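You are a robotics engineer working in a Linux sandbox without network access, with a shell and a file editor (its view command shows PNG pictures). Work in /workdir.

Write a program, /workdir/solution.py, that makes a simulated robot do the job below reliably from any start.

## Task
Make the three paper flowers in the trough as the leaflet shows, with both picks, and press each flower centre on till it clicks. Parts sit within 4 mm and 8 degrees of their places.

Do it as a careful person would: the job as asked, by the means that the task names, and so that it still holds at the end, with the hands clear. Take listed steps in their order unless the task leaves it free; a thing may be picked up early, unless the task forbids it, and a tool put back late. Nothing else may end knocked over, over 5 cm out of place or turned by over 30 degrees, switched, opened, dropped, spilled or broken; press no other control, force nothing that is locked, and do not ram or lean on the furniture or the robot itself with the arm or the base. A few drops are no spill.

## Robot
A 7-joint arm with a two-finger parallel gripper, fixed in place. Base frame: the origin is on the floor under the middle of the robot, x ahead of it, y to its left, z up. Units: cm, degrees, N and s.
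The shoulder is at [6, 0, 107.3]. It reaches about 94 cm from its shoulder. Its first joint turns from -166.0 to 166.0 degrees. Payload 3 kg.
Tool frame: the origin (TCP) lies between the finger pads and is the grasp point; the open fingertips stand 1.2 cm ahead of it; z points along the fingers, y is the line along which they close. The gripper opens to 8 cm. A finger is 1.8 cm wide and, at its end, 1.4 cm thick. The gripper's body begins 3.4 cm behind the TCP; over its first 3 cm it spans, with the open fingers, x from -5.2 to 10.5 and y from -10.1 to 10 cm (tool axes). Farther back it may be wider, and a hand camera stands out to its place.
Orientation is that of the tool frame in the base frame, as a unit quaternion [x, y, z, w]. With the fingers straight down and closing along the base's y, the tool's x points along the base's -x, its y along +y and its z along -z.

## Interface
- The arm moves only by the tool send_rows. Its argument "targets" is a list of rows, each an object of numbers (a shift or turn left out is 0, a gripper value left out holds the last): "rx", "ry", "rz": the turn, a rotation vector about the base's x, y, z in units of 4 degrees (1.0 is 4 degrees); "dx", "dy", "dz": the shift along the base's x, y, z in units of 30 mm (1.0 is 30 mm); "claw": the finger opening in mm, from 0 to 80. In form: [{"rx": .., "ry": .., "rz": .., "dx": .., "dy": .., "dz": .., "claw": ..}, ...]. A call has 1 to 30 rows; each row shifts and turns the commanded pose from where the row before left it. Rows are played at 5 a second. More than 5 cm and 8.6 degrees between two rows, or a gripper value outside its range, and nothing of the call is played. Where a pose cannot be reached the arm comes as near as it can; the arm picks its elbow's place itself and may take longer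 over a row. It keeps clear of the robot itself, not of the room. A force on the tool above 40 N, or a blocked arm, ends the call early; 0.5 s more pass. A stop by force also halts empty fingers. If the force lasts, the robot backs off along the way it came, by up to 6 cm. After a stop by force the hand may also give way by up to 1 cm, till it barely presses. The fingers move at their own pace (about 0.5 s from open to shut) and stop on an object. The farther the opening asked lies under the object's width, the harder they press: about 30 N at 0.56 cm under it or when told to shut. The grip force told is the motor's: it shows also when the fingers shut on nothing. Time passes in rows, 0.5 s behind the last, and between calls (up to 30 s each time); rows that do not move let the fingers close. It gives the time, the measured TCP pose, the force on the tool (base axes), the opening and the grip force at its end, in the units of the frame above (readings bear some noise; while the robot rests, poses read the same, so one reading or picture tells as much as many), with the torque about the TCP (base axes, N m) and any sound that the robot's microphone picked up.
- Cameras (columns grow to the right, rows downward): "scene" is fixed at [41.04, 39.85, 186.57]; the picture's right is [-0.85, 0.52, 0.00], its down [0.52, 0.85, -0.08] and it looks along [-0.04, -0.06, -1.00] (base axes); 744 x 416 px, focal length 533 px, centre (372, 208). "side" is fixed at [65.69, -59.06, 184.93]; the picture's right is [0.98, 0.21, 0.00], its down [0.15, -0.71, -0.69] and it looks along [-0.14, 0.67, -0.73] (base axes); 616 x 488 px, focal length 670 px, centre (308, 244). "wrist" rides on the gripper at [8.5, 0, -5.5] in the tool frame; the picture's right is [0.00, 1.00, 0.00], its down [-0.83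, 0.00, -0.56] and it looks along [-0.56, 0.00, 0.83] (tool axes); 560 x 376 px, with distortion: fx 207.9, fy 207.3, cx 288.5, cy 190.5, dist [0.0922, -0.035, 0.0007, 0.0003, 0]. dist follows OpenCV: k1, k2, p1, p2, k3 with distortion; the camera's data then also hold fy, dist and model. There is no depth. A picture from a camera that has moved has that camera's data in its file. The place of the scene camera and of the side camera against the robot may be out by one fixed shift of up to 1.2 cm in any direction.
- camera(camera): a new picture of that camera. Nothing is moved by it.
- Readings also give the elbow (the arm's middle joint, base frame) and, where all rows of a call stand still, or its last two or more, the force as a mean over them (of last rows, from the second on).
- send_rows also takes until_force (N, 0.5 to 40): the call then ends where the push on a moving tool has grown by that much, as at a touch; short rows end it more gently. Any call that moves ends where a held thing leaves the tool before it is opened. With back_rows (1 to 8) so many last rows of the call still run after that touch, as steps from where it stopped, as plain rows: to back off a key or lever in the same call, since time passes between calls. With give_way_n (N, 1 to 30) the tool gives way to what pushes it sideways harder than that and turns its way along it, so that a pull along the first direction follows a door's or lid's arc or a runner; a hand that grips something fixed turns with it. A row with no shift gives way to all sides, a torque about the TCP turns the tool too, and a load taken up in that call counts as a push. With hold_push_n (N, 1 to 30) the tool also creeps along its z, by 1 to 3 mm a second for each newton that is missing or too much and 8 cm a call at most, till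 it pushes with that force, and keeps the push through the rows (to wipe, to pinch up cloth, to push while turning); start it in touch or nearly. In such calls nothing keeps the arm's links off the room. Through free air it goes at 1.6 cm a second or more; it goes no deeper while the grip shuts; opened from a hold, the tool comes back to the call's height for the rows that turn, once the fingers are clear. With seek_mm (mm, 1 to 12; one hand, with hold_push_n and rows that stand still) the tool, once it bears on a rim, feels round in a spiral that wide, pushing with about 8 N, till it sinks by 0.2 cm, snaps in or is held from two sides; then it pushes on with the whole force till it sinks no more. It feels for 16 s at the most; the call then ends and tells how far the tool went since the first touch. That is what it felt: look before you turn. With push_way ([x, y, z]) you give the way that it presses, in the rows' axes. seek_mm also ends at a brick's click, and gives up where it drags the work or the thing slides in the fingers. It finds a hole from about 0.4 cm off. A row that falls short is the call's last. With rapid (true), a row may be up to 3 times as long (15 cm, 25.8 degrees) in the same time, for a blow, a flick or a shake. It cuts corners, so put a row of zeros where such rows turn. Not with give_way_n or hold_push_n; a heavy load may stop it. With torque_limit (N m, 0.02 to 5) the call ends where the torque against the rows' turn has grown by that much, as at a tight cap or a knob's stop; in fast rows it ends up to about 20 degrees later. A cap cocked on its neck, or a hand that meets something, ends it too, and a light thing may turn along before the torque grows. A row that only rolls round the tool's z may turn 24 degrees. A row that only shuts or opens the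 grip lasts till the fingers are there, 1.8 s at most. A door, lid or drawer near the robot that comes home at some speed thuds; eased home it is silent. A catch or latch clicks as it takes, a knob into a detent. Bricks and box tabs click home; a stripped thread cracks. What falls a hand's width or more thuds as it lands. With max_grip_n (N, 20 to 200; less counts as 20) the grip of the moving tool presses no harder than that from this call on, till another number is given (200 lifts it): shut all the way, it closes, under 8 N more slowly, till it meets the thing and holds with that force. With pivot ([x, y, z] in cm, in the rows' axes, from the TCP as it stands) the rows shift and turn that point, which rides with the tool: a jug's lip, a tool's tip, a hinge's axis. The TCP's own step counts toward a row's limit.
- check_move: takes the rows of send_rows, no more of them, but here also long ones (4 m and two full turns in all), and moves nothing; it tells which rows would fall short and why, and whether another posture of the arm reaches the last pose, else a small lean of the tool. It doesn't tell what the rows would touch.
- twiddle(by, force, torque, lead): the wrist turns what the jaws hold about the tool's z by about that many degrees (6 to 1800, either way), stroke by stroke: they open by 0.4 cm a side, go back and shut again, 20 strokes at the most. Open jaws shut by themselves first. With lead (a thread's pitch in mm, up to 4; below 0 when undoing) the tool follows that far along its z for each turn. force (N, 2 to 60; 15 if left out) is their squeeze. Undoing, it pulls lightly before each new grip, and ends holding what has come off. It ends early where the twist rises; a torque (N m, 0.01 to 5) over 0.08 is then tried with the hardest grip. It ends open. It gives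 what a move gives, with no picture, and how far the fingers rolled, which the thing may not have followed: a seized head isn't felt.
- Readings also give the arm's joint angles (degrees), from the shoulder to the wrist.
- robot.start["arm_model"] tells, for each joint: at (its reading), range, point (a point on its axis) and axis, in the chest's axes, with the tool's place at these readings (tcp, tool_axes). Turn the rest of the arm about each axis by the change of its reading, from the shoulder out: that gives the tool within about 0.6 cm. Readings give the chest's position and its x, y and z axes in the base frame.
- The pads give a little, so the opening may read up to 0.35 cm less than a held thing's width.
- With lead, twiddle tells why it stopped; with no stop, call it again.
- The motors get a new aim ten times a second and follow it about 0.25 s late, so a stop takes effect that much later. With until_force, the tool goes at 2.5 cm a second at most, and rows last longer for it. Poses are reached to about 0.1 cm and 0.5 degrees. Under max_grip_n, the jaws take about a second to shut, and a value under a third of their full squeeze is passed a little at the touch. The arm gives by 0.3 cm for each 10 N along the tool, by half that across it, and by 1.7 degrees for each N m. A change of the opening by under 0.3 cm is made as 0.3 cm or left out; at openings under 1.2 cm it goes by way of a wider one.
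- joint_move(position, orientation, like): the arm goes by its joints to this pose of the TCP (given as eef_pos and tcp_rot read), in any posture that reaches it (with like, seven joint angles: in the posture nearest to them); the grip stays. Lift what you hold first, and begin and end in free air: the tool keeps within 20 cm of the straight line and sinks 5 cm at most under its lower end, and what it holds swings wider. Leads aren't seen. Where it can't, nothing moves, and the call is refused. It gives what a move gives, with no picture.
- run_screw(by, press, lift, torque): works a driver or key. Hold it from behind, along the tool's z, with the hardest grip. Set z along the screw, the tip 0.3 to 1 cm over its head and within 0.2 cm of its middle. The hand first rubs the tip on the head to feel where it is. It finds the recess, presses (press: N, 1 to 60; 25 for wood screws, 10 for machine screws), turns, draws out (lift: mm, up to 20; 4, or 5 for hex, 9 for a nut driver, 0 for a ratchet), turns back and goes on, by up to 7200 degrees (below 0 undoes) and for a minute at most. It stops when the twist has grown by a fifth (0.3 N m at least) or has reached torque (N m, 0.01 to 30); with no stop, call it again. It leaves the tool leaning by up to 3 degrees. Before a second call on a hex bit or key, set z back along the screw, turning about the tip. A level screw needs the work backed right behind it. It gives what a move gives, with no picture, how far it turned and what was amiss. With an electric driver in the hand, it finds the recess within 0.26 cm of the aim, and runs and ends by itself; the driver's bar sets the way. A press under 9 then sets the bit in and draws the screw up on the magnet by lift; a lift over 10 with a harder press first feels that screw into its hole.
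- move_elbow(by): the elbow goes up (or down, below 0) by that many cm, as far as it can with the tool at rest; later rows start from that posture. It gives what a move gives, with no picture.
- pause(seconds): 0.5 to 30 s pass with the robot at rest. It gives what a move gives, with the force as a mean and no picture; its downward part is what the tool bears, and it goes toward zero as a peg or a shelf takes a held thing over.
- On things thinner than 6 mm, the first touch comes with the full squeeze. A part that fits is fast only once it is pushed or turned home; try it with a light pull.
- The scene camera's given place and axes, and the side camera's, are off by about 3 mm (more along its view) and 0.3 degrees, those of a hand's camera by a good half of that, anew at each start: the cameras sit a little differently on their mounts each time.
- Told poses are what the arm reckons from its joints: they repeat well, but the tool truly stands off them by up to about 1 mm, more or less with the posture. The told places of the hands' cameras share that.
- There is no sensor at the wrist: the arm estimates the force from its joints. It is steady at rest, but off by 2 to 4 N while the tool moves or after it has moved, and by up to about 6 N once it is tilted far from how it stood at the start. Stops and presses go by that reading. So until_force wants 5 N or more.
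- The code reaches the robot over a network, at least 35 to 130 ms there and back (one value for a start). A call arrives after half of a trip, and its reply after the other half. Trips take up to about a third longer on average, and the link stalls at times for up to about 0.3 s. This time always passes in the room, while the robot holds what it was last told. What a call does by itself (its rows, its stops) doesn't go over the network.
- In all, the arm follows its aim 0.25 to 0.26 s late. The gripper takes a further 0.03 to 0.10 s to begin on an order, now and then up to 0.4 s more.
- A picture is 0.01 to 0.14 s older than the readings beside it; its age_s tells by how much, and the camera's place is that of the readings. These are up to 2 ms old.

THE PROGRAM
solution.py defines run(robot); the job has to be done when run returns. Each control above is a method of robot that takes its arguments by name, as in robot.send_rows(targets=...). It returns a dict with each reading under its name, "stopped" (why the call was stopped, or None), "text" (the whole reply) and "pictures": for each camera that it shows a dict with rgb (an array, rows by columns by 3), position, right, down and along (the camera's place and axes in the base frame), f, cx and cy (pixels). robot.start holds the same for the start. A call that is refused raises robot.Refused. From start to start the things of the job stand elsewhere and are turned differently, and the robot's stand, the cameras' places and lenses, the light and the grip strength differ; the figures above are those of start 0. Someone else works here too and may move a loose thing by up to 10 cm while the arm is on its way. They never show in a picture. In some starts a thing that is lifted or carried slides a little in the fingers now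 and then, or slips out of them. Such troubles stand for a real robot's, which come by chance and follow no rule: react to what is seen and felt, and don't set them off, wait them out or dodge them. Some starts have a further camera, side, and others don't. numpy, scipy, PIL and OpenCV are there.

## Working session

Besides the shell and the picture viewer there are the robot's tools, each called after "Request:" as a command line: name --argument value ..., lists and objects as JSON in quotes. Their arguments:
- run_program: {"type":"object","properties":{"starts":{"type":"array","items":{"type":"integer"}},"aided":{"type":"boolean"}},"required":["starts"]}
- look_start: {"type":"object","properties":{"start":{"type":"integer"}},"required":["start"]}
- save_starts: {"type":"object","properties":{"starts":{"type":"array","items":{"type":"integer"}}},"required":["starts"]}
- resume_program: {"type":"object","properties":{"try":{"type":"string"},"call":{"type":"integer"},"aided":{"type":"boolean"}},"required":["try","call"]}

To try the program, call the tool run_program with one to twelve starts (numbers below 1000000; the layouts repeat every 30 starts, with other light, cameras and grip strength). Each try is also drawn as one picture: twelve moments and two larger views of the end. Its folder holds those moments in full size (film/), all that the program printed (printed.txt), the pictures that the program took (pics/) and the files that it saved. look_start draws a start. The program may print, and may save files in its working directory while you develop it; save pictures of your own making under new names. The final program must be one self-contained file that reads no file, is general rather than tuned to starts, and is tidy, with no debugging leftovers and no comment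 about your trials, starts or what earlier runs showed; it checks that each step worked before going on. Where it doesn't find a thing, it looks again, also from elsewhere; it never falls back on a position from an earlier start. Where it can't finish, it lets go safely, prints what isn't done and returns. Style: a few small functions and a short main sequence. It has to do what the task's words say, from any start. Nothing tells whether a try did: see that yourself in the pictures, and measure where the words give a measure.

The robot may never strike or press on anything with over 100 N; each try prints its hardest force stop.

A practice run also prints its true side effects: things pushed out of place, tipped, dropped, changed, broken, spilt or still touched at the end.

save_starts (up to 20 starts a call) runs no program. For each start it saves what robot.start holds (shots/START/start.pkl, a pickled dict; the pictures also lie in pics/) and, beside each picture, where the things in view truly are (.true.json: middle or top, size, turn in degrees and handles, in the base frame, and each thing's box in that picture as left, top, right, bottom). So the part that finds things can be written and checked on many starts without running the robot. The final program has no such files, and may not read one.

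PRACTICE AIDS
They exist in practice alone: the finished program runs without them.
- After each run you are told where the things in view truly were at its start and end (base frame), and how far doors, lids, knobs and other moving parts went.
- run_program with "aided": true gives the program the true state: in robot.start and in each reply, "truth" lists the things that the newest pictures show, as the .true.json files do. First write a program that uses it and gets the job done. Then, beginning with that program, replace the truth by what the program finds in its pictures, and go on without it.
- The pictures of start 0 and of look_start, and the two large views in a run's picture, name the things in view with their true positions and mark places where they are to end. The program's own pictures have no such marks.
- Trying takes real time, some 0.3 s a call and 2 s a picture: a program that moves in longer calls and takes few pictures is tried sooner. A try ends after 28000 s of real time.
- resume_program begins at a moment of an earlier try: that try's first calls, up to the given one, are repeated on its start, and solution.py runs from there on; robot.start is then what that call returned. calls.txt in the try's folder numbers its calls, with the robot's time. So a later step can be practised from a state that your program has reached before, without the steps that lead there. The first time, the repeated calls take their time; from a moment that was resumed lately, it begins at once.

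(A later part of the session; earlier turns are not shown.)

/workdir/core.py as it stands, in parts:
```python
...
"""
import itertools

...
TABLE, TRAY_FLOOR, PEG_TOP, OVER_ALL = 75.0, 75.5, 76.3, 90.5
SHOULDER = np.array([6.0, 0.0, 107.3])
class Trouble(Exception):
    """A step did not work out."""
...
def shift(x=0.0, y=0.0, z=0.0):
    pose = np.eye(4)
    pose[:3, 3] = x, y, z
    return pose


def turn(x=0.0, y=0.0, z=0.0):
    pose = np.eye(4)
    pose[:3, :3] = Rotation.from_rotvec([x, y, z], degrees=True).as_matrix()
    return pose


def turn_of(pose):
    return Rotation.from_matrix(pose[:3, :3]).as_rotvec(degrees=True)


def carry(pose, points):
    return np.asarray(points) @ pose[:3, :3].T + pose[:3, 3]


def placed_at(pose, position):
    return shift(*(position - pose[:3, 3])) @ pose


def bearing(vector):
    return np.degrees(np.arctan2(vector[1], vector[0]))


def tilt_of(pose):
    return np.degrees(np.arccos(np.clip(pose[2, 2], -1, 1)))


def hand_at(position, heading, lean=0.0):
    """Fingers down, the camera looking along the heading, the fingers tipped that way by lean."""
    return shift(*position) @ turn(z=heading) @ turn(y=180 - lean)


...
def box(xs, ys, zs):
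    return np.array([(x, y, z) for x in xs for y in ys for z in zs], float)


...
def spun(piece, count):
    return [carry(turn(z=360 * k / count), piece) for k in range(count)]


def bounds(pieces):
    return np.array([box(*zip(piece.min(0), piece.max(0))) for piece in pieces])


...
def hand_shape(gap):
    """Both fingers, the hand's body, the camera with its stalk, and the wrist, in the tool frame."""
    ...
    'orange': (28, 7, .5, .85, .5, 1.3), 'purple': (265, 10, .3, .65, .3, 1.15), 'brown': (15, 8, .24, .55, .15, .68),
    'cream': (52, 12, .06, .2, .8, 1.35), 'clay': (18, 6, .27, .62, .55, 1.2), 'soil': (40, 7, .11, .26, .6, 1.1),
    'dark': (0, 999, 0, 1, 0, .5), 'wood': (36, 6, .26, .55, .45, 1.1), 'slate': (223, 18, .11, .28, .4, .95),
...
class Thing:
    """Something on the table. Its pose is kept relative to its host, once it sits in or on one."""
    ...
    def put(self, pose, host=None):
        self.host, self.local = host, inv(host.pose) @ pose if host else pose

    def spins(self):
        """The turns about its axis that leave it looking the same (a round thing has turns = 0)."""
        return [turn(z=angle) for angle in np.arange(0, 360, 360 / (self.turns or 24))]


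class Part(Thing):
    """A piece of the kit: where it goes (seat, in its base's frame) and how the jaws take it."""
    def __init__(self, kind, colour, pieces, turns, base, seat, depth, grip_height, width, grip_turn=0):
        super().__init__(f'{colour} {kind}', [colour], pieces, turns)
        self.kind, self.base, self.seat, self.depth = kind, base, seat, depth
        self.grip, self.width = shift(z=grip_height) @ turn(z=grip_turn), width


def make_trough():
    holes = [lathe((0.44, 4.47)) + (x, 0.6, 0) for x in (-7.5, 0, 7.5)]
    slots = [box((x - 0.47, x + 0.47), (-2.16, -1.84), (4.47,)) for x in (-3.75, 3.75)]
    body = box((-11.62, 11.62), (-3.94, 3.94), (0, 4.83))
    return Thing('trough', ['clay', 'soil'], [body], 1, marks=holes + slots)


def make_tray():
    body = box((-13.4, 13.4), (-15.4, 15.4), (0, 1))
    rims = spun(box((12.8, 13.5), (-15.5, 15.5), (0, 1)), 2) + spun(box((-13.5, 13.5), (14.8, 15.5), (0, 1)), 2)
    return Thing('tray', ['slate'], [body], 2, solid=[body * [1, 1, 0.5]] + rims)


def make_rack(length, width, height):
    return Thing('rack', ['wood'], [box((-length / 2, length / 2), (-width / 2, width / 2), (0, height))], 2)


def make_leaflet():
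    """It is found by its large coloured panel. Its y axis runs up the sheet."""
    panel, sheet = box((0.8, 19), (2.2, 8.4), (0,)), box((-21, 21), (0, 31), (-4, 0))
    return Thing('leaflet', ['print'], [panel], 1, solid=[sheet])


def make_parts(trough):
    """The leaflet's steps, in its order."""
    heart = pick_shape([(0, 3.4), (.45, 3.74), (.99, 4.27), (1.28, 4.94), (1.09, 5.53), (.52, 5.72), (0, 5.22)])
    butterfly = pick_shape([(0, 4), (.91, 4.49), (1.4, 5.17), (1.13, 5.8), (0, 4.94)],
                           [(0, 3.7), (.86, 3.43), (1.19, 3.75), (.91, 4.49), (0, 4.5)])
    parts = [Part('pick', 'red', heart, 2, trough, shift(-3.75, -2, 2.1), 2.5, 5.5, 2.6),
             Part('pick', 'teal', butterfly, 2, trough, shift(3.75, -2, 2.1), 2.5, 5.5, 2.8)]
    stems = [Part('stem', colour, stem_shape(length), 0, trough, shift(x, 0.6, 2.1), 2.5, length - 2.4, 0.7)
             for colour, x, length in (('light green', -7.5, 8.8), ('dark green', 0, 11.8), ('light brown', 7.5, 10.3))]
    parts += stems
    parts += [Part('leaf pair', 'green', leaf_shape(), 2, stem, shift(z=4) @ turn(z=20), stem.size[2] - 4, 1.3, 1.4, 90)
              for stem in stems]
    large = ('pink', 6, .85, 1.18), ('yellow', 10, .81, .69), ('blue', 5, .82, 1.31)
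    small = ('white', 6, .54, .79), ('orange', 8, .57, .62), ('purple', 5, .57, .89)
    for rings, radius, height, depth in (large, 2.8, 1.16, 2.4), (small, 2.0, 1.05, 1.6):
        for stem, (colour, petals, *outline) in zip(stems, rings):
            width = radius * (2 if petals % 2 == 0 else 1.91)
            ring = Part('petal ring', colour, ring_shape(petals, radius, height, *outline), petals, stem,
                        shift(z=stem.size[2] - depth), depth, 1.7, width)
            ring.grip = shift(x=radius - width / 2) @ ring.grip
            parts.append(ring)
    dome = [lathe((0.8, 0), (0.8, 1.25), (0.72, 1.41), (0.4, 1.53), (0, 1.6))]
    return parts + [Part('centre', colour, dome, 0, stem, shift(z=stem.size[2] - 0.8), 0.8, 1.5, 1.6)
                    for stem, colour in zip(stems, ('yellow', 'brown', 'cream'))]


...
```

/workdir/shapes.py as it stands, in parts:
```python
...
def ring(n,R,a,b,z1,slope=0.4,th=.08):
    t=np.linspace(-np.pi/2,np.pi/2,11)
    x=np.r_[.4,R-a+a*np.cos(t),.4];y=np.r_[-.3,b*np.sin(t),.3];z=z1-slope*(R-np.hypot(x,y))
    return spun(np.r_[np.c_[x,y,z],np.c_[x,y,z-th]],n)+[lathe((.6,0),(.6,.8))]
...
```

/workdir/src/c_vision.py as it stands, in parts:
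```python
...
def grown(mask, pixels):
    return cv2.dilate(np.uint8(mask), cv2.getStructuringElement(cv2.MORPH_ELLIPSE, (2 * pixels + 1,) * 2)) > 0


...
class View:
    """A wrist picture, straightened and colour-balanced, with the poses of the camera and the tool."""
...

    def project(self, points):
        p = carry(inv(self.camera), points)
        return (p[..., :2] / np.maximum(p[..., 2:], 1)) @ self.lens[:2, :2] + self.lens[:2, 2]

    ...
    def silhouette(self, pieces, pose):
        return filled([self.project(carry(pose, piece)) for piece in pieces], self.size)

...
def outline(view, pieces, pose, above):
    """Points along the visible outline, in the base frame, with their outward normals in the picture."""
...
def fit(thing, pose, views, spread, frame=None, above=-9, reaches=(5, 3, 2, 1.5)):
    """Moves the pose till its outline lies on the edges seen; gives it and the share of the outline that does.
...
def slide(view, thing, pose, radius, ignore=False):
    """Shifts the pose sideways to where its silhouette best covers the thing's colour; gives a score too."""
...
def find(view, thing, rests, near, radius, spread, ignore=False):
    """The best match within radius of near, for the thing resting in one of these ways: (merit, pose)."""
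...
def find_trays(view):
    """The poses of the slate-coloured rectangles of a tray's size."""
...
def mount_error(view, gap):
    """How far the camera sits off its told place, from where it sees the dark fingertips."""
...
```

```bash
cd /workdir; python3 - <<'E'
b=open('src/b_things.py').read()
b=b[:b.index('def make_tray')]+'''def make_tray():
    rims = spun(box((12.8, 13.5), (-15.5, 15.5), (0, 1)), 2) + spun(box((-13.5, 13.5), (14.8, 15.5), (0, 1)), 2)
    return Thing('tray', ['slate'], [box((-13.4, 13.4), (-15.4, 15.4), (0, 1))], 2, solid=rims)


def make_racks():
    """The two racks, in their tray's frame, and the places where a stem or a pick can stand in them."""
    racks = Thing('racks', ['wood'], [box((-7.5, 11.5), (-10.5, -7.5), (0.5, 2.5)),
                                      box((-4.25, 8.75), (-1.3, 1.3), (0.5, 1.9))], 1)
    racks.places = {'stem': [shift(x, -9, 0.5) for x in (-4.5, 2, 8.5)], 'pick': [shift(x, 0, 0.5) for x in (-1.5, 6)]}
    return racks


'''+b[b.index('def make_leaflet'):]
b=b.replace("""(('light green', -7.5, 8.8), ('dark green', 0, 11.8), ('light brown', 7.5, 10.3))]
    parts += stems
""","""(('light green', -7.5, 8.8), ('dark green', 0, 11.8), ('light brown', 7.5, 10.3))]
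    parts += sorted(stems, key=lambda stem: -stem.size[2])
""")
b=b.replace("'cream': (52, 12, .06, .2, .8, 1.35)","'cream': (50, 14, .07, .24, .55, 1.35)")
b=b.replace("""        self.grip, self.width = shift(z=grip_height) @ turn(z=grip_turn), width
""","""        self.grip, self.width = shift(z=grip_height) @ turn(z=grip_turn), width
        if colour == 'cream':
            self.colours += ['white']
""")
b=b.replace("ring = Part('petal ring'","ring = Part('ring'").replace("'leaf pair'","'leaves'")
open('src/b_things.py','w').write(b)
E
cat > src/d_arm.py <<'E'
# ---------------------------------------------------------------- moving

def raised(pose, height):
    return shift(z=height) @ pose


def heading_of(pose):
    """Where the hand's camera looks, unwrapped into the range that the wrist can turn through."""
    away = bearing(pose[:3, 3] - SHOULDER)
    return away + (bearing(pose[:3, 1]) - 90 - away + 140) % 360 - 140


def path(start, end, step=3.0):
    """Poses that ease from start to end, turning the way that the wrist allows."""
    swing, way = heading_of(end) - heading_of(start), end[:3, 3] - start[:3, 3]
    rest = turn_of(end @ inv(turn(z=swing) @ start))
    count = int(max(norm(way) / step, (abs(swing) + norm(rest)) / 5)) + 1
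    return [placed_at(turn(*(t * rest)) @ turn(z=t * swing) @ start, start[:3, 3] + t * way)
            for t in (1 - np.cos(np.linspace(0, np.pi, count + 1)[1:])) / 2]


def strain(pose):
    """How awkward the arm finds a pose: under 1 is easy, over 10 is out of its range."""
    away, along = pose[:3, 3] - SHOULDER, pose[:3, 2]
    outward = away * [1, 1, 0] - along * (away[:2] @ along[:2])
    stretch = norm(away - 20.7 * along - 8.8 * outward / norm(outward))
    lean = 180 - tilt_of(pose)
    twist = abs(heading_of(pose) - bearing(away) - 40) + min(lean, 25)
    return twist / 200 + 0.5 * max(twist - 115, 0) + 5 * max(stretch - 69, 0) + 0.04 * lean


def clearance(boxes, others):
    """The least gap between two sets of boxes, each given by its eight corners (below 0 where they overlap)."""
    def gaps(first, second):
        axes = first[:, [4, 2, 1]] - first[:, :1]
        axes /= norm(axes, axis=2, keepdims=True)
        own, other = np.einsum('iak,ick->iac', axes, first), np.einsum('iak,jck->ijac', axes, second)
        return np.maximum(other.min(3) - own.max(2)[:, None], own.min(2)[:, None] - other.max(3)).max(2)
    return np.maximum(gaps(boxes, others), gaps(others, boxes).T).min()


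class Arm:
    """Moves the robot. aim is the pose last commanded, pose the one measured."""

    def __init__(self, robot):
        self.robot, self.mount_error = robot, np.zeros(3)
        self.take(robot.start, True)

    def take(self, reply, stopped):
        self.reply, self.gap = reply, reply['finger_gap']
        self.pose = shift(*reply['eef_pos'])
        self.pose[:3, :3] = Rotation.from_quat(reply['tcp_rot']).as_matrix()
        if stopped:
            self.aim = self.pose

    def play(self, poses, gap=None, **options):
        """Sends rows through these poses; tells whether all were played."""
        for first in range(0, len(poses), 30):
            rows = []
            for pose in poses[first:first + 30]:
                steps = np.r_[(pose - self.aim)[:3, 3] / 3, turn_of(pose @ inv(self.aim)) / 4]
                rows.append(dict(zip(('dx', 'dy', 'dz', 'rx', 'ry', 'rz'), steps.tolist())))
                self.aim = pose
            if gap is not None:
                rows[0]['claw'] = float(np.clip(10 * gap, 0, 80))
            reply = self.robot.send_rows(targets=rows, **options)
            self.take(reply, reply['stopped'])
            note('rows', self, len(rows), gap, options)
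            if reply['stopped']:
                return False
        return True

    def go(self, pose, gap=None, step=3.0, **options):
        """Moves through free air."""
        for _ in range(4):
            played = self.play(path(self.aim, pose, step), gap, **options)
            if played and norm((self.pose - pose)[:3, 3]) < 0.6:
                return
            if not played and 'left the tool' not in self.reply['stopped']:
                raise Trouble('the hand met something')
            self.aim = self.pose
        raise Trouble('a pose is out of reach')

    def settle(self, pose):
        """Spirals in on a nearby pose, which frees the joints' friction and lands closer than a straight move."""
        spiral = [shift(*(0.025 * k * np.array([np.cos(2.1 * k), np.sin(2.1 * k)]))) @ pose for k in range(8, -1, -1)]
        self.play(path(self.aim, pose)[:-1] + spiral)

    def jaws(self, gap, force=20):
        self.play([self.aim], gap, max_grip_n=force)

    def swing_to(self, pose):
        away = bearing(pose[:3, 3] - SHOULDER)
        self.take(self.robot.joint_move(position=pose[:3, 3].tolist(), like=[away, -30, 0, 140, 0, 65, away],
                                        orientation=Rotation.from_matrix(pose[:3, :3]).as_quat().tolist()), True)

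    def look(self):
        view = View(self.robot.camera(camera='wrist')['pictures']['wrist'], self.gap, self.mount_error)
        note('look', view)
        return view


E
cat > src/e_job.py <<'E'
# ---------------------------------------------------------------- the job

FLAT = (1, 1, 0.05, 0.1, 0.1, 15)


def level(pose):
    return shift(*pose[:3, 3]) @ turn(z=bearing(pose[:3, 0]))


def vantage(point, height, swing=0.0):
    """An upright hand at this height, with the point in the clear part of the camera's picture."""
    heading = bearing(point[:3] - SHOULDER) + swing
    position = carry(shift(*point[:2]) @ turn(z=heading), [8.5 - 0.45 * (height + 5.5 - TABLE), 0, height])
    out = position[:2] - SHOULDER[:2]
    return hand_at([*(SHOULDER[:2] + out * np.clip(norm(out), 32, 75) / norm(out)), height], heading)


class Job:
    """What is known about the table, and the steps that change it."""

    def __init__(self, robot):
        self.robot, self.arm = robot, Arm(robot)
        self.trough, self.leaflet, self.racks = make_trough(), make_leaflet(), make_racks()
        self.rack_tray, self.peg_tray = make_tray(), make_tray()
        self.parts = make_parts(self.trough)
        self.done, self.held, self.hold = [], None, None

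    # ---- keeping clear

    def obstacles(self, near, without=()):
        things = [self.trough, self.leaflet, self.racks, self.rack_tray, self.peg_tray] + self.parts
        boxes = [carry(thing.pose, thing.solid) for thing in things if thing.local is not None and thing not in without]
        boxes = np.vstack(boxes + [[box((-300, 300), (-300, 300), (0, TABLE))]])
        return boxes[norm(near[:2].clip(boxes.min(1)[:, :2], boxes.max(1)[:, :2]) - near[:2], axis=1) < 25]

    def travel(self, pose, gap=None):
        """Goes up, across above everything, and down to the pose."""
        arm, body = self.arm, bounds(hand_shape(8))
        hang = 1.2 if self.held is None else max(self.hold[2, 3], 1.2)
        if norm((pose - arm.aim)[:2, 3]) + norm(turn_of(pose @ inv(arm.aim))) / 5 > 0.3:
            for height in OVER_ALL + hang + np.arange(0, 16, 3):
                start, end = (raised(stop, max(height - stop[2, 3], 0)) for stop in (arm.aim, pose))
                if all(clearance(carry(p, body), self.obstacles(p[:3, 3])) > 0.8 for p in path(start, end)):
                    break
            if start[2, 3] > arm.aim[2, 3] + 0.2:
                arm.go(start)
            arm.go(end, gap)
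        if not np.allclose(arm.aim, pose):
            arm.go(pose, gap)

    def easiest(self, hands, gap, without):
        """Of these poses of the hand, the one that is easiest to reach from above: (cost, pose)."""
        best, body = (np.inf, None), bounds(hand_shape(gap))
        obstacles = self.obstacles(hands[0][:3, 3], without)
        for cost, hand in sorted(((max(strain(h), strain(raised(h, 15))), h) for h in hands), key=lambda c: c[0]):
            if cost < best[0]:
                room = clearance(np.vstack([carry(raised(hand, z), body) for z in (0, 2, 4, 7)]), obstacles)
                best = min(best, (cost + max(1.2 - room, 0) + 40 * max(0.2 - room, 0), hand), key=lambda c: c[0])
        return best

    def plan_release(self, part, hold):
        """The hand's pose for letting the part go. Leaves slide the last of the way, as the stem meets the palm."""
        seat = level(part.base.pose @ part.seat)
        drops = np.arange(max(part.depth - 4.4, 0), part.depth - 1.3, 0.7) if part.kind == 'leaves' else [0]
        plans = [self.easiest([raised(seat, drop) @ spin @ inv(hold) for spin in part.spins()], part.width + 0.8,
                              (part, part.base if part.base.host else None)) for drop in drops]
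        return min(((cost + 0.5 * k, hand) for k, (cost, hand) in enumerate(plans)), key=lambda plan: plan[0])

    def plan_grasp(self, part):
        """The hand's pose on the part, chosen so that both taking and placing it are easy."""
        best = (12, None)
        for lean, side in itertools.product((0, 7, -7, 14, -14, 21, -21), (90, -90)):
            grip = part.grip @ hand_at((0, 0, 0), side, lean)
            if best[0] > 0.08 * abs(lean) + 0.5:
                cost, hand = self.easiest([level(part.pose) @ spin @ grip for spin in part.spins()],
                                          part.width + 0.8, (part,))
                if cost < best[0]:
                    best = min(best, (cost + self.plan_release(part, inv(grip))[0], hand), key=lambda plan: plan[0])
        note('plan', part, best)
        if best[1] is None:
            raise Trouble(f'no room to take the {part.name}')
        return inv(level(part.pose)) @ best[1]

    # ---- finding things

    def look_at(self, point, height, swing=0.0):
        self.travel(vantage(point, height, swing), None if self.held else 8)
        return self.arm.look()

    def mask(self, view, things):
        """The pixels that these things cover, as far as it is known where they are."""
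        covered = [view.silhouette(thing.solid, thing.pose) for thing in things if thing.local is not None]
        return grown(np.any(covered + [view.hidden], axis=0), 1)

    def read_table(self, view):
        """Finds both trays, the trough and the leaflet in one picture; tells whether all are there."""
        trays = sorted(find_trays(view), key=lambda pose: -max(self.rack_match(view, pose)[0], 0))
        if len(trays) != 2:
            return False
        self.rack_tray.put(trays[0])
        self.peg_tray.put(trays[1])
        middle, trays = (trays[0] + trays[1])[:3, 3] / 2, [(self.rack_tray.pieces, pose) for pose in trays]
        ignore = np.any([view.silhouette(*tray) for tray in trays], axis=0)
        rests = [shift(z=TABLE) @ turn(z=angle) for angle in range(0, 360, 15)]
        score, pose = find(view, self.trough, rests, middle, 25, FLAT, ignore)
        if score < 0.12:
            return False
        self.trough.put(pose)
        rests = [shift(z=TABLE) @ turn(z=bearing(middle) - angle) @ turn(x=59.3) for angle in range(30, 151, 10)]
        score, pose = find(view, self.leaflet, rests, middle, 45, FLAT, ignore | self.mask(view, [self.trough]))
        self.leaflet.put(pose)
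        note('table', self, view)
        return score > 0.25

    def rack_match(self, view, tray):
        return max((slide(view, self.racks, tray @ turn(z=angle), 1) for angle in (0, 180)), key=lambda match: match[0])

    def survey(self):
        """Looks over the table, which lies under the scene camera, from high up."""
        scene = self.robot.start['pictures']['scene']
        middle = np.array(scene['position']) + np.multiply(scene['along'], scene['position'][2] - TABLE)
        for reach, swing, height in (38, 0, 113), (38, 0, 122), (48, 0, 120), (40, 15, 120), (40, -15, 120):
            heading = bearing(middle - SHOULDER) + swing
            pose = hand_at(carry(shift(*SHOULDER[:2]) @ turn(z=heading), (reach, 0, height)), heading)
            self.arm.swing_to(pose)
            self.arm.go(pose, 8)
            error, share = mount_error(self.arm.look(), self.arm.gap)
            self.arm.mount_error += error * (share > 0.5)
            if self.read_table(self.arm.look()):
                return self.find_trough()
        raise Trouble('the trays, the trough and the leaflet were not all found')

    def find_trough(self):
        """Looks at the trough from close by. Once its holes are filled, it is taken to face the same way as before."""
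        trough = self.trough
        for height, swing in (97, 0), (104, 0), (100, 35), (100, -35):
            view = self.look_at(trough.pose[:3, 3], height, swing)
            angles = range(-60, 61, 12) if self.done else range(0, 360, 15)
            rests = [placed_at(trough.pose @ turn(z=angle), [0, 0, TABLE]) for angle in angles]
            score, pose = find(view, trough, rests, trough.pose[:3, 3], 18, FLAT, self.mask(view, [self.leaflet]))
            note('trough', self, view, score, pose)
            if score > 0.15:
                return trough.put(level(pose))
        raise Trouble('the trough was not found')

    def look_at_tray(self, tray, spot, swing):
        """Looks at a spot of a tray, and follows the tray if it has been moved."""
        for pose in find_trays(self.look_at(tray.pose[:3, 3], 102, swing)):
            if norm((pose - tray.pose)[:3, 3]) < 20:
                tray.put(max((pose, pose @ turn(z=180)), key=lambda p: p[:3, 0] @ tray.pose[:3, 0]))
        return self.look_at(carry(tray.pose, spot), 97, swing)

    def find_in_racks(self, swing):
        """Sees which picks and stems stand where in the racks."""
        view = self.look_at(self.rack_tray.pose[:3, 3], 101, swing)
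        trays = [pose for pose in find_trays(view) if norm((pose - self.rack_tray.pose)[:3, 3]) < 20]
        pose, share = fit(self.racks, self.rack_match(view, (trays + [self.rack_tray.pose])[0])[1], [view], FLAT)
        note('racks', self, view, share, pose)
        if share < 0.5:
            raise Trouble('the racks were not found')
        self.racks.put(level(pose))
        self.rack_tray.put(level(pose))
        for part in self.loose(*self.racks.places):
            matches = [slide(view, part, self.racks.pose @ place, 0.2) for place in self.racks.places[part.kind]]
            k = np.argmax([score for score, _ in matches])
            note('found', part, view, matches[k][0], matches[k][1])
            part.put(self.racks.pose @ self.racks.places[part.kind][k] if matches[k][0] > 0.12 else None)
        return view

    def find_on_pegs(self, swing):
        """Sees where the leaves and the petal rings are."""
        view = self.look_at(self.peg_tray.pose[:3, 3], 98, swing)
        for pose in find_trays(view):
            if norm((pose - self.peg_tray.pose)[:3, 3]) < 20:
                self.peg_tray.put(pose)
        ignore = ~view.silhouette(self.peg_tray.pieces, raised(self.peg_tray.pose, 0.5))
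        ignore = ~grown(~ignore, 4) | self.mask(view, [self.trough] + self.done)
        for part in self.loose('leaves', 'ring'):
            rests = [shift(z=PEG_TOP) @ turn(z=angle) for angle in range(0, 360 // part.turns, 12)]
            score, pose = find(view, part, rests, self.peg_tray.pose[:3, 3], 22, FLAT, ignore)
            note('found', part, view, score, pose)
            part.put(level(pose) if score > 0.3 else None)
            ignore |= self.mask(view, [part]) if part.kind == 'leaves' else False

    def find_centres(self, swing):
        """Sees where the flower centres are, on the racks' tray or around it."""
        views = [self.find_in_racks(swing)]
        views += [self.look_at(carry(self.racks.pose, (x, -12, 0)), 95, swing) for x in (-9, 9)]
        ignores = [self.mask(view, [self.trough, self.leaflet] + self.done) for view in views]
        for part in self.loose('centre'):
            matches = [(0.0, None)]
            for view, ignore in zip(views, ignores):
                for colours in {tuple(part.colours[:1]), tuple(part.colours)}:
                    plain = Thing(part.name, colours, part.pieces, 0)
                    pose = find(view, plain, [shift(z=TRAY_FLOOR)], self.racks.pose[:3, 3], 32, FLAT, ignore)[1]
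                    if pose is not None:
                        pose, share = fit(part, self.on_floor(pose), views, FLAT)
                        matches.append((share * np.max([slide(v, plain, pose, 0.2)[0] for v in views]), pose))
            score, pose = max(matches, key=lambda match: match[0])
            note('found', part, views[0], score, pose)
            part.put(self.on_floor(pose) if score > 0.08 else None)

    def on_floor(self, pose):
        on_tray = any((abs(inv(tray.pose) @ pose)[:2, 3] < (13, 15)).all() for tray in (self.rack_tray, self.peg_tray))
        return placed_at(level(pose), [*pose[:2, 3], TRAY_FLOOR if on_tray else TABLE])

    def loose(self, *kinds):
        return [part for part in self.parts if part.kind in kinds and part not in self.done]

    def search(self, part):
        finder = {'pick': self.find_in_racks, 'stem': self.find_in_racks, 'centre': self.find_centres}
        for swing in 0, 35, -35:
            finder.get(part.kind, self.find_on_pegs)(swing)
            if part.local is not None:
                return
        raise Trouble(f'the {part.name} was not found')

    # ---- taking and placing

    def take(self, part):
        arm, grasp = self.arm, self.plan_grasp(part)
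        self.travel(raised(part.pose @ grasp, 4), part.width + 0.8 + 1.5 * (part.kind in ('stem', 'leaves')))
        view = arm.look()
        above = 2.5 if part.kind in self.racks.places else -9
        pose, share = fit(part, part.pose, [view], (0.4, 0.4, 0.03, 1, 1, 5), above=above, reaches=(8, 5, 3, 2, 1.5))
        note('close', part, view, share, pose)
        if share < 0.35:
            raise Trouble(f'the {part.name} is no longer where it was')
        part.put(placed_at(level(pose), carry(pose, part.grip[:3, 3]) - level(pose)[:3, :3] @ part.grip[:3, 3]))
        arm.go(raised(part.pose @ grasp, 2), part.width + 0.8)
        arm.go(part.pose @ grasp, step=1, until_force=12)
        arm.settle(part.pose @ grasp)
        if part.kind == 'ring':
            arm.jaws(part.squeeze + 0.32)
            arm.jaws(part.squeeze)
        else:
            arm.jaws(part.width - 1.2, 30 if part.kind == 'centre' else 20)
        self.held, self.hold = part, inv(arm.pose) @ part.pose
        self.hold[1, 3] = inv(grasp)[1, 3]
        part.put(None)
        if abs(arm.gap - part.width) > 0.45:
            raise Trouble(f'the jaws missed the {part.name}')
        arm.go(raised(arm.aim, 3), step=0.8)

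    def see_held(self, views):
        """Measures how the part sits in the hand."""
        part = self.held
        spread = (0.15, 0.04, 0.08, 1, 3, 3)
        hold, share = fit(part, self.hold, [view.from_tool() for view in views], spread, frame=np.eye(4))
        note('held', part, views[-1], share, hold, self.hold)
        if share < 0.3:
            raise Trouble(f'the {part.name} is not in the hand as it should be')
        self.hold = hold

    def see_base(self, views):
        """Measures where the trough is, and the tip of the stem that takes the held part."""
        part = self.held
        views = [view.hiding(view.silhouette(part.pieces, view.tool @ self.hold)) for view in views]
        covers = [np.any([view.silhouette(p.pieces, p.pose) for p in self.done] + [view.hidden], 0) for view in views]
        pose, share = fit(self.trough, self.trough.pose, [view.hiding(c) for view, c in zip(views, covers)],
                          (0.3, 0.3, 0.05, 0.1, 0.1, 2), reaches=(8, 5, 3, 2, 1.5))
        note('base', self.trough, views[-1], share, pose)
        if share < 0.4:
            return False
        self.trough.put(level(pose))
        stem = part.base
        if stem.host:
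            top = max([4] + [p.seat[2, 3] + p.size[2] for p in self.done if p.base is stem])
            pose, share = fit(stem, stem.pose, views, (0.03, 0.03, 0.03, 1.5, 1.5, 0.01), above=top - 0.2)
            note('stem', stem, views[-1], share, pose)
            stem.put(pose, self.trough)
        return share > 0.25

    def mouth(self, part):
        """The part's pose where it begins to go into the trough or onto its stem."""
        return placed_at(self.trough.pose @ part.seat, carry(part.base.pose @ part.seat, (0, 0, part.depth)))

    def line_up(self, part):
        """Brings the held part just above its place, by looks from the side and from above; gives the way down."""
        arm = self.arm
        cost, release = self.plan_release(part, self.hold)
        spin = level(inv(level(part.base.pose @ part.seat)) @ release @ self.hold)
        gap, spin = 2.5 if part.kind == 'ring' else 1.0, placed_at(spin, np.zeros(3))
        way = gap + self.mouth(part)[2, 3] - (release @ self.hold)[2, 3]
        for _ in range(3):
            above = raised(self.mouth(part) @ spin, gap) @ inv(self.hold)
            aside = raised(above, max(OVER_ALL - self.mouth(part)[2, 3] - gap, 0)) @ shift(y=6)
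            self.travel(min(aside, aside @ shift(y=-12), key=lambda pose: norm(pose[:3, 3] - SHOULDER)))
            views = [arm.look()]
            self.see_held(views)
            if self.see_base(views):
                break
            self.find_trough()
        else:
            raise Trouble(f'the place of the {part.name} was not seen')
        self.travel(raised(self.mouth(part) @ spin, gap) @ inv(self.hold))
        arm.settle(arm.aim)
        for _ in range(5):
            views[1:] = [arm.look()]
            self.see_held(views[1:])
            if not self.see_base(views):
                raise Trouble(f'the place of the {part.name} was lost from sight')
            now, goal = views[1].tool @ self.hold, raised(self.mouth(part) @ spin, gap)
            miss, twist = (goal - now)[:3, 3], turn_of(goal @ inv(now))
            note('miss', miss, twist)
            if norm(miss[:2]) < 0.04 and norm(twist) < 2:
                break
            arm.settle((goal @ inv(now) if norm(twist) > 2 else shift(*miss)) @ arm.aim)
        else:
            miss[:] = 0
        return shift(*miss) @ arm.aim, way

    def put_in(self, part):
        arm = self.arm
        start, way = self.line_up(part)
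        if part.kind == 'ring':
            arm.go(raised(start, 0.1 - way), step=0.4)
        else:
            arm.play(path(arm.aim, raised(start, -way), 0.4), until_force=8)
            if arm.pose[2, 3] > start[2, 3] - way + 0.5:
                arm.go(start, step=1)
                raise Trouble(f'the {part.name} did not go in')
        if part.kind == 'centre':
            self.press_home()
        arm.jaws(part.width + 0.8)
        self.held = None
        part.put(part.base.pose @ part.seat, part.base)
        arm.go(raised(arm.aim, 3), step=1)

    def press_home(self):
        arm, start = self.arm, self.arm.aim
        for _ in range(7):
            arm.play([raised(arm.aim, -0.25)])
            if 'snap' in arm.reply['text'] or 'click' in arm.reply['text']:
                break
        else:
            arm.go(start, step=0.5)
            raise Trouble('the centre did not click')
        arm.play(path(arm.aim, raised(start, -0.2), 0.5))

    def check(self, part):
        """Sees that the part sits in its place."""
        view = self.look_at(part.pose[:3, 3], 93)
        above = 2.5 if part.base is self.trough else -9
        spread = (0.1, 0.1, 0.2, 2, 2, 6)
        pose, share = fit(part, part.pose, [view], spread, above=above, reaches=(8, 5, 3, 2, 1.5))
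        note('check', part, view, share, pose)
        self.done.append(part)
        if part.base is self.trough:
            marks = self.trough.marks
            marks.pop(np.argmin([norm(mark.mean(0)[:2] - part.seat[:2, 3]) for mark in marks]))


def run(robot):
    job = Job(robot)
    try:
        job.survey()
        for part in job.parts:
            job.search(part)
            job.take(part)
            job.put_in(part)
            job.check(part)
    except Trouble as trouble:
        print('Not done:', trouble)
E
python3 - <<'E'
c=open('/workdir/src/c_vision.py').read()
c=c.replace('''    def project(self, points):''','''    def from_tool(self):
        """The same picture, for measuring in the tool frame."""
        view = copy.copy(self)
        view.camera = inv(self.tool) @ self.camera
        return view

    def hiding(self, mask):
        view = copy.copy(self)
        view.hidden = self.hidden | grown(mask, 2)
        return view

    def project(self, points):''')
open('/workdir/src/c_vision.py','w').write(c)
a=open('/workdir/src/a_geometry.py').read().replace('import itertools','import copy\nimport itertools')
open('/workdir/src/a_geometry.py','w').write(a)
b=open('/workdir/src/b_things.py').read()
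b=b.replace("""    large = ('pink', 6, .85, 1.18), ('yellow', 10, .81, .69), ('blue', 5, .82, 1.31)
    small = ('white', 6, .54, .79), ('orange', 8, .57, .62), ('purple', 5, .57, .89)
""","""    large = ('pink', 6, 5.5, .85, 1.18), ('yellow', 10, 5.5, .81, .69), ('blue', 5, 5.3, .82, 1.31)
    small = ('white', 6, 3.6, .54, .79), ('orange', 8, 3.6, .57, .62), ('purple', 5, 3.5, .57, .89)
""").replace("(colour, petals, *outline)","(colour, petals, squeeze, *outline)").replace("            ring.grip = shift(x=radius - width / 2) @ ring.grip\n","            ring.grip, ring.squeeze = shift(x=radius - width / 2) @ ring.grip, squeeze\n")
open('/workdir/src/b_things.py','w').write(b)
E
cat > src/z_dev.py <<'E'


# ---- development only
import time, pickle
np.set_printoptions(suppress=True, linewidth=200, precision=2)
LOG = open('log.txt', 'w'); STATE = dict(n=0, calls=0, pics=0, job=None, truth=[])
def say(*a): print(*a, file=LOG, flush=True)
def brief(p): return 'None' if p is None else f'{p[:3, 3]} yaw {bearing(p[:3, 0]):.1f} tilt {tilt_of(p):.1f}'
def picture(name, view, items, crop=True):
    im = cv2.resize(np.uint8((view.rgb * 200).clip(0, 255))[..., ::-1], None, fx=2, fy=2, interpolation=cv2.INTER_CUBIC).copy()
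    for thing, pose in items:
        if pose is None: continue
        for pcs in [thing.pieces] + ([thing.marks] if thing.marks else []):
            for u in view.project(outline(view, pcs, pose, -9)[0]) * 2 + .5: cv2.circle(im, (int(round(u[0])), int(round(u[1]))), 0, (0, 0, 255), -1)
    cv2.imwrite(f"d{STATE['pics']:03d}_{name}.jpg", im, [cv2.IMWRITE_JPEG_QUALITY, 88])
def truth_of(thing, pose):
    key = {'ring': 'petal', 'leaves': 'leaf', 'racks': 'zz'}.get(thing.name.split()[-1], thing.name.split()[-1])
    if pose is None: return ''
    mid = carry(pose, thing.middle)
    c = [t for t in STATE['truth'] if key in t['name']]
    if not c: return ''
    t = min(c, key=lambda t: norm(np.array(t['centre']) - mid))
    if norm(np.array(t['centre']) - mid) > 3: return ''
    k = 360 / thing.turns if thing.turns else 1e-6
    return f"| err {mid - t['centre']} yaw {(bearing(pose[:3, 0]) - t['yaw'] + k / 2) % k - k / 2:.1f} true tilt {t['tilt']}"
def note(what, *a):
    if what == 'rows':
        arm, n, gap, opt = a; r = arm.reply
        extra = [l[:110] for l in r['text'].split('\n') if not l.startswith(('clock', 'eef', 'tcp', 'contact', 'torque', 'finger_gap', 'gripper_f', 'joint', 'elbow', 'chest', 'mean'))]
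        say(f"    #{STATE['calls']} t{r['clock']:.0f} n{n} {arm.pose[:3, 3]} h{heading_of(arm.pose):.0f} e{(arm.pose - arm.aim)[:3, 3]} F{r['contact_force']} gap {r['finger_gap']} {r['gripper_force']}", *extra)
    elif what == 'look': pass
    elif what == 'plan': say(f"#{STATE['calls']} PLAN", a[0].name, f'{a[1][0]:.2f}', None if a[1][1] is None else f'heading {heading_of(a[1][1]):.0f} lean {180 - tilt_of(a[1][1]):.0f}')
    elif what == 'table':
        j, v = a; T = [j.trough, j.leaflet, j.rack_tray, j.peg_tray]
        picture('table', v, [(t, t.pose) for t in T]); say('table', *[brief(t.pose) for t in T], j.arm.mount_error)
    elif what in ('trough', 'racks'):
        j, v, s, p = a; t = getattr(j, what); say(f" p{STATE['pics']}", what, f'{s:.2f}', brief(p), truth_of(t, p))
        if what == 'trough' or s < .6: picture(what, v, [(t, p)])
    elif what in ('found', 'close', 'base', 'stem', 'check'):
        t, v, s, p = a; say(f" p{STATE['pics']}", what, t.name, f'{s:.2f}', brief(p), truth_of(t, p))
        j = STATE['job']
        if what in ('base', 'stem'): picture('place', v.hiding(v.hidden & False), [(t, p)] + ([(j.trough, j.trough.pose)] if what == 'stem' else []) + [(j.held, v.tool @ j.hold)] * (j.held is not None))
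        elif what != 'found' or t.kind == 'centre': picture(what + '_' + t.name.replace(' ', '_'), v, [(t, p)])
    elif what == 'held':
        t, v, s, h, old = a; say(f" p{STATE['pics']}", 'held', t.name, f'{s:.2f}', h[:3, 3], 'change', (h - old)[:3, 3], turn_of(h @ inv(old)), truth_of(t, v.tool @ h))
        picture('held', v, [(t, v.tool @ h)])
    else: say(what, *a)
class Spy:
    def __init__(s, robot): s.r, s.start = robot, robot.start
    def __getattr__(s, name):
        def call(**k):
            r = getattr(s.r, name)(**k); STATE['calls'] += 1; STATE['pics'] += name == 'camera'
            if r.get('truth'): STATE['truth'] = r['truth']
            return r
        return call
real_run, real_init = run, Job.__init__
def init(s, robot): real_init(s, robot); STATE['job'] = s
Job.__init__ = init
def run(robot):
    t = time.process_time()
    real_run(Spy(robot))
    print('calls', STATE['calls'], 'pics', STATE['pics'], 'cpu', round(time.process_time() - t), 'done', len(STATE['job'].done))
E
cat > build.sh <<'E'
#!/bin/bash
cd /workdir
cat src/a_geometry.py src/b_things.py src/c_vision.py src/d_arm.py src/e_job.py > core.py
if [ "$1" = final ]; then grep -v '^ *note(' core.py > solution.py; else cat core.py src/z_dev.py > solution.py; fi
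printf '\n\ndef note(*a): pass\n' >> core.py
python3 -m py_compile solution.py && wc -l solution.py
E
chmod +x build.sh; ./build.sh
```

```text
948 solution.py
```

Request:
run_program --starts '[0]' --aided true

```text
start 0: the program ran to its end; ended at 282 s after 196 calls; force stops 0; side effects: flowers leaf is still touched; picture: runs/015_start0/film.png
truly, at the start (base frame, cm): flower trough middle [50.8, 32.3, 77.4], turned -110.0 degrees; short stem middle [77.1, 15.6, 79.9], turned -45.0 degrees; leaf pair middle [26.1, 41.4, 76.7], turned -56.0 degrees; large petal ring middle [32.8, 59.7, 76.9], turned -46.0 degrees; small petal ring middle [32.2, 47.3, 76.8], turned -46.0 degrees; long stem middle [81.7, 11.0, 81.4], turned -45.0 degrees; leaf pair middle [20.2, 47.5, 76.7], turned -41.0 degrees; large petal ring middle [26.9, 65.8, 76.9], turned -46.0 degrees; small petal ring middle [26.3, 53.4, 76.8], turned -46.0 degrees; medium stem middle [72.6, 20.2, 80.6], turned -45.0 degrees; leaf pair middle [14.3, 53.7, 76.7], turned -26.0 degrees; large petal ring middle [38.8, 53.5, 76.9], turned -46.0 degrees; small petal ring middle [20.5, 59.5, 76.8], turned -46.0 degrees; heart pick middle [73.3, 6.8, 78.3], turned -45.0 degrees; butterfly pick middle [68.0, 12.1, 78.3], turned -45.0 degrees; flower centre middle [59.8, 3.0, 76.3], turned 115.0 degrees
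truly, at the end (base frame, cm): flower trough middle [50.8, 32.3, 77.4], turned -110.0 degrees; short stem middle [53.9, 39.1, 81.5], turned 9.0 degrees; leaf pair middle [53.9, 39.1, 81.5], turned -84.0 degrees; large petal ring middle [32.8, 59.7, 76.9], turned -46.0 degrees; small petal ring middle [32.3, 47.3, 76.8], turned -46.0 degrees; long stem middle [51.4, 32.1, 83.0], turned -20.0 degrees; leaf pair middle [51.4, 32.3, 90.3], turned -89.0 degrees; large petal ring middle [26.9, 65.8, 76.9], turned -46.0 degrees; small petal ring middle [26.4, 53.5, 76.8], turned -46.0 degrees; medium stem middle [48.8, 25.0, 82.2], turned -35.0 degrees; leaf pair middle [14.3, 53.7, 76.7], turned -26.0 degrees; large petal ring middle [38.8, 53.5, 76.9], turned -46.0 degrees; small petal ring middle [20.5, 59.5, 76.8], turned -46.0 degrees; heart pick middle [50.2, 36.5, 79.9], turned 70.0 degrees; butterfly pick middle [47.7, 29.4, 79.9], turned 69.0 degrees; flower centre middle [59.7, 3.1, 76.3], turned 115.0 degrees
Not done: the green leaves did not go in
calls 196 pics 51 cpu 9 done 6
```

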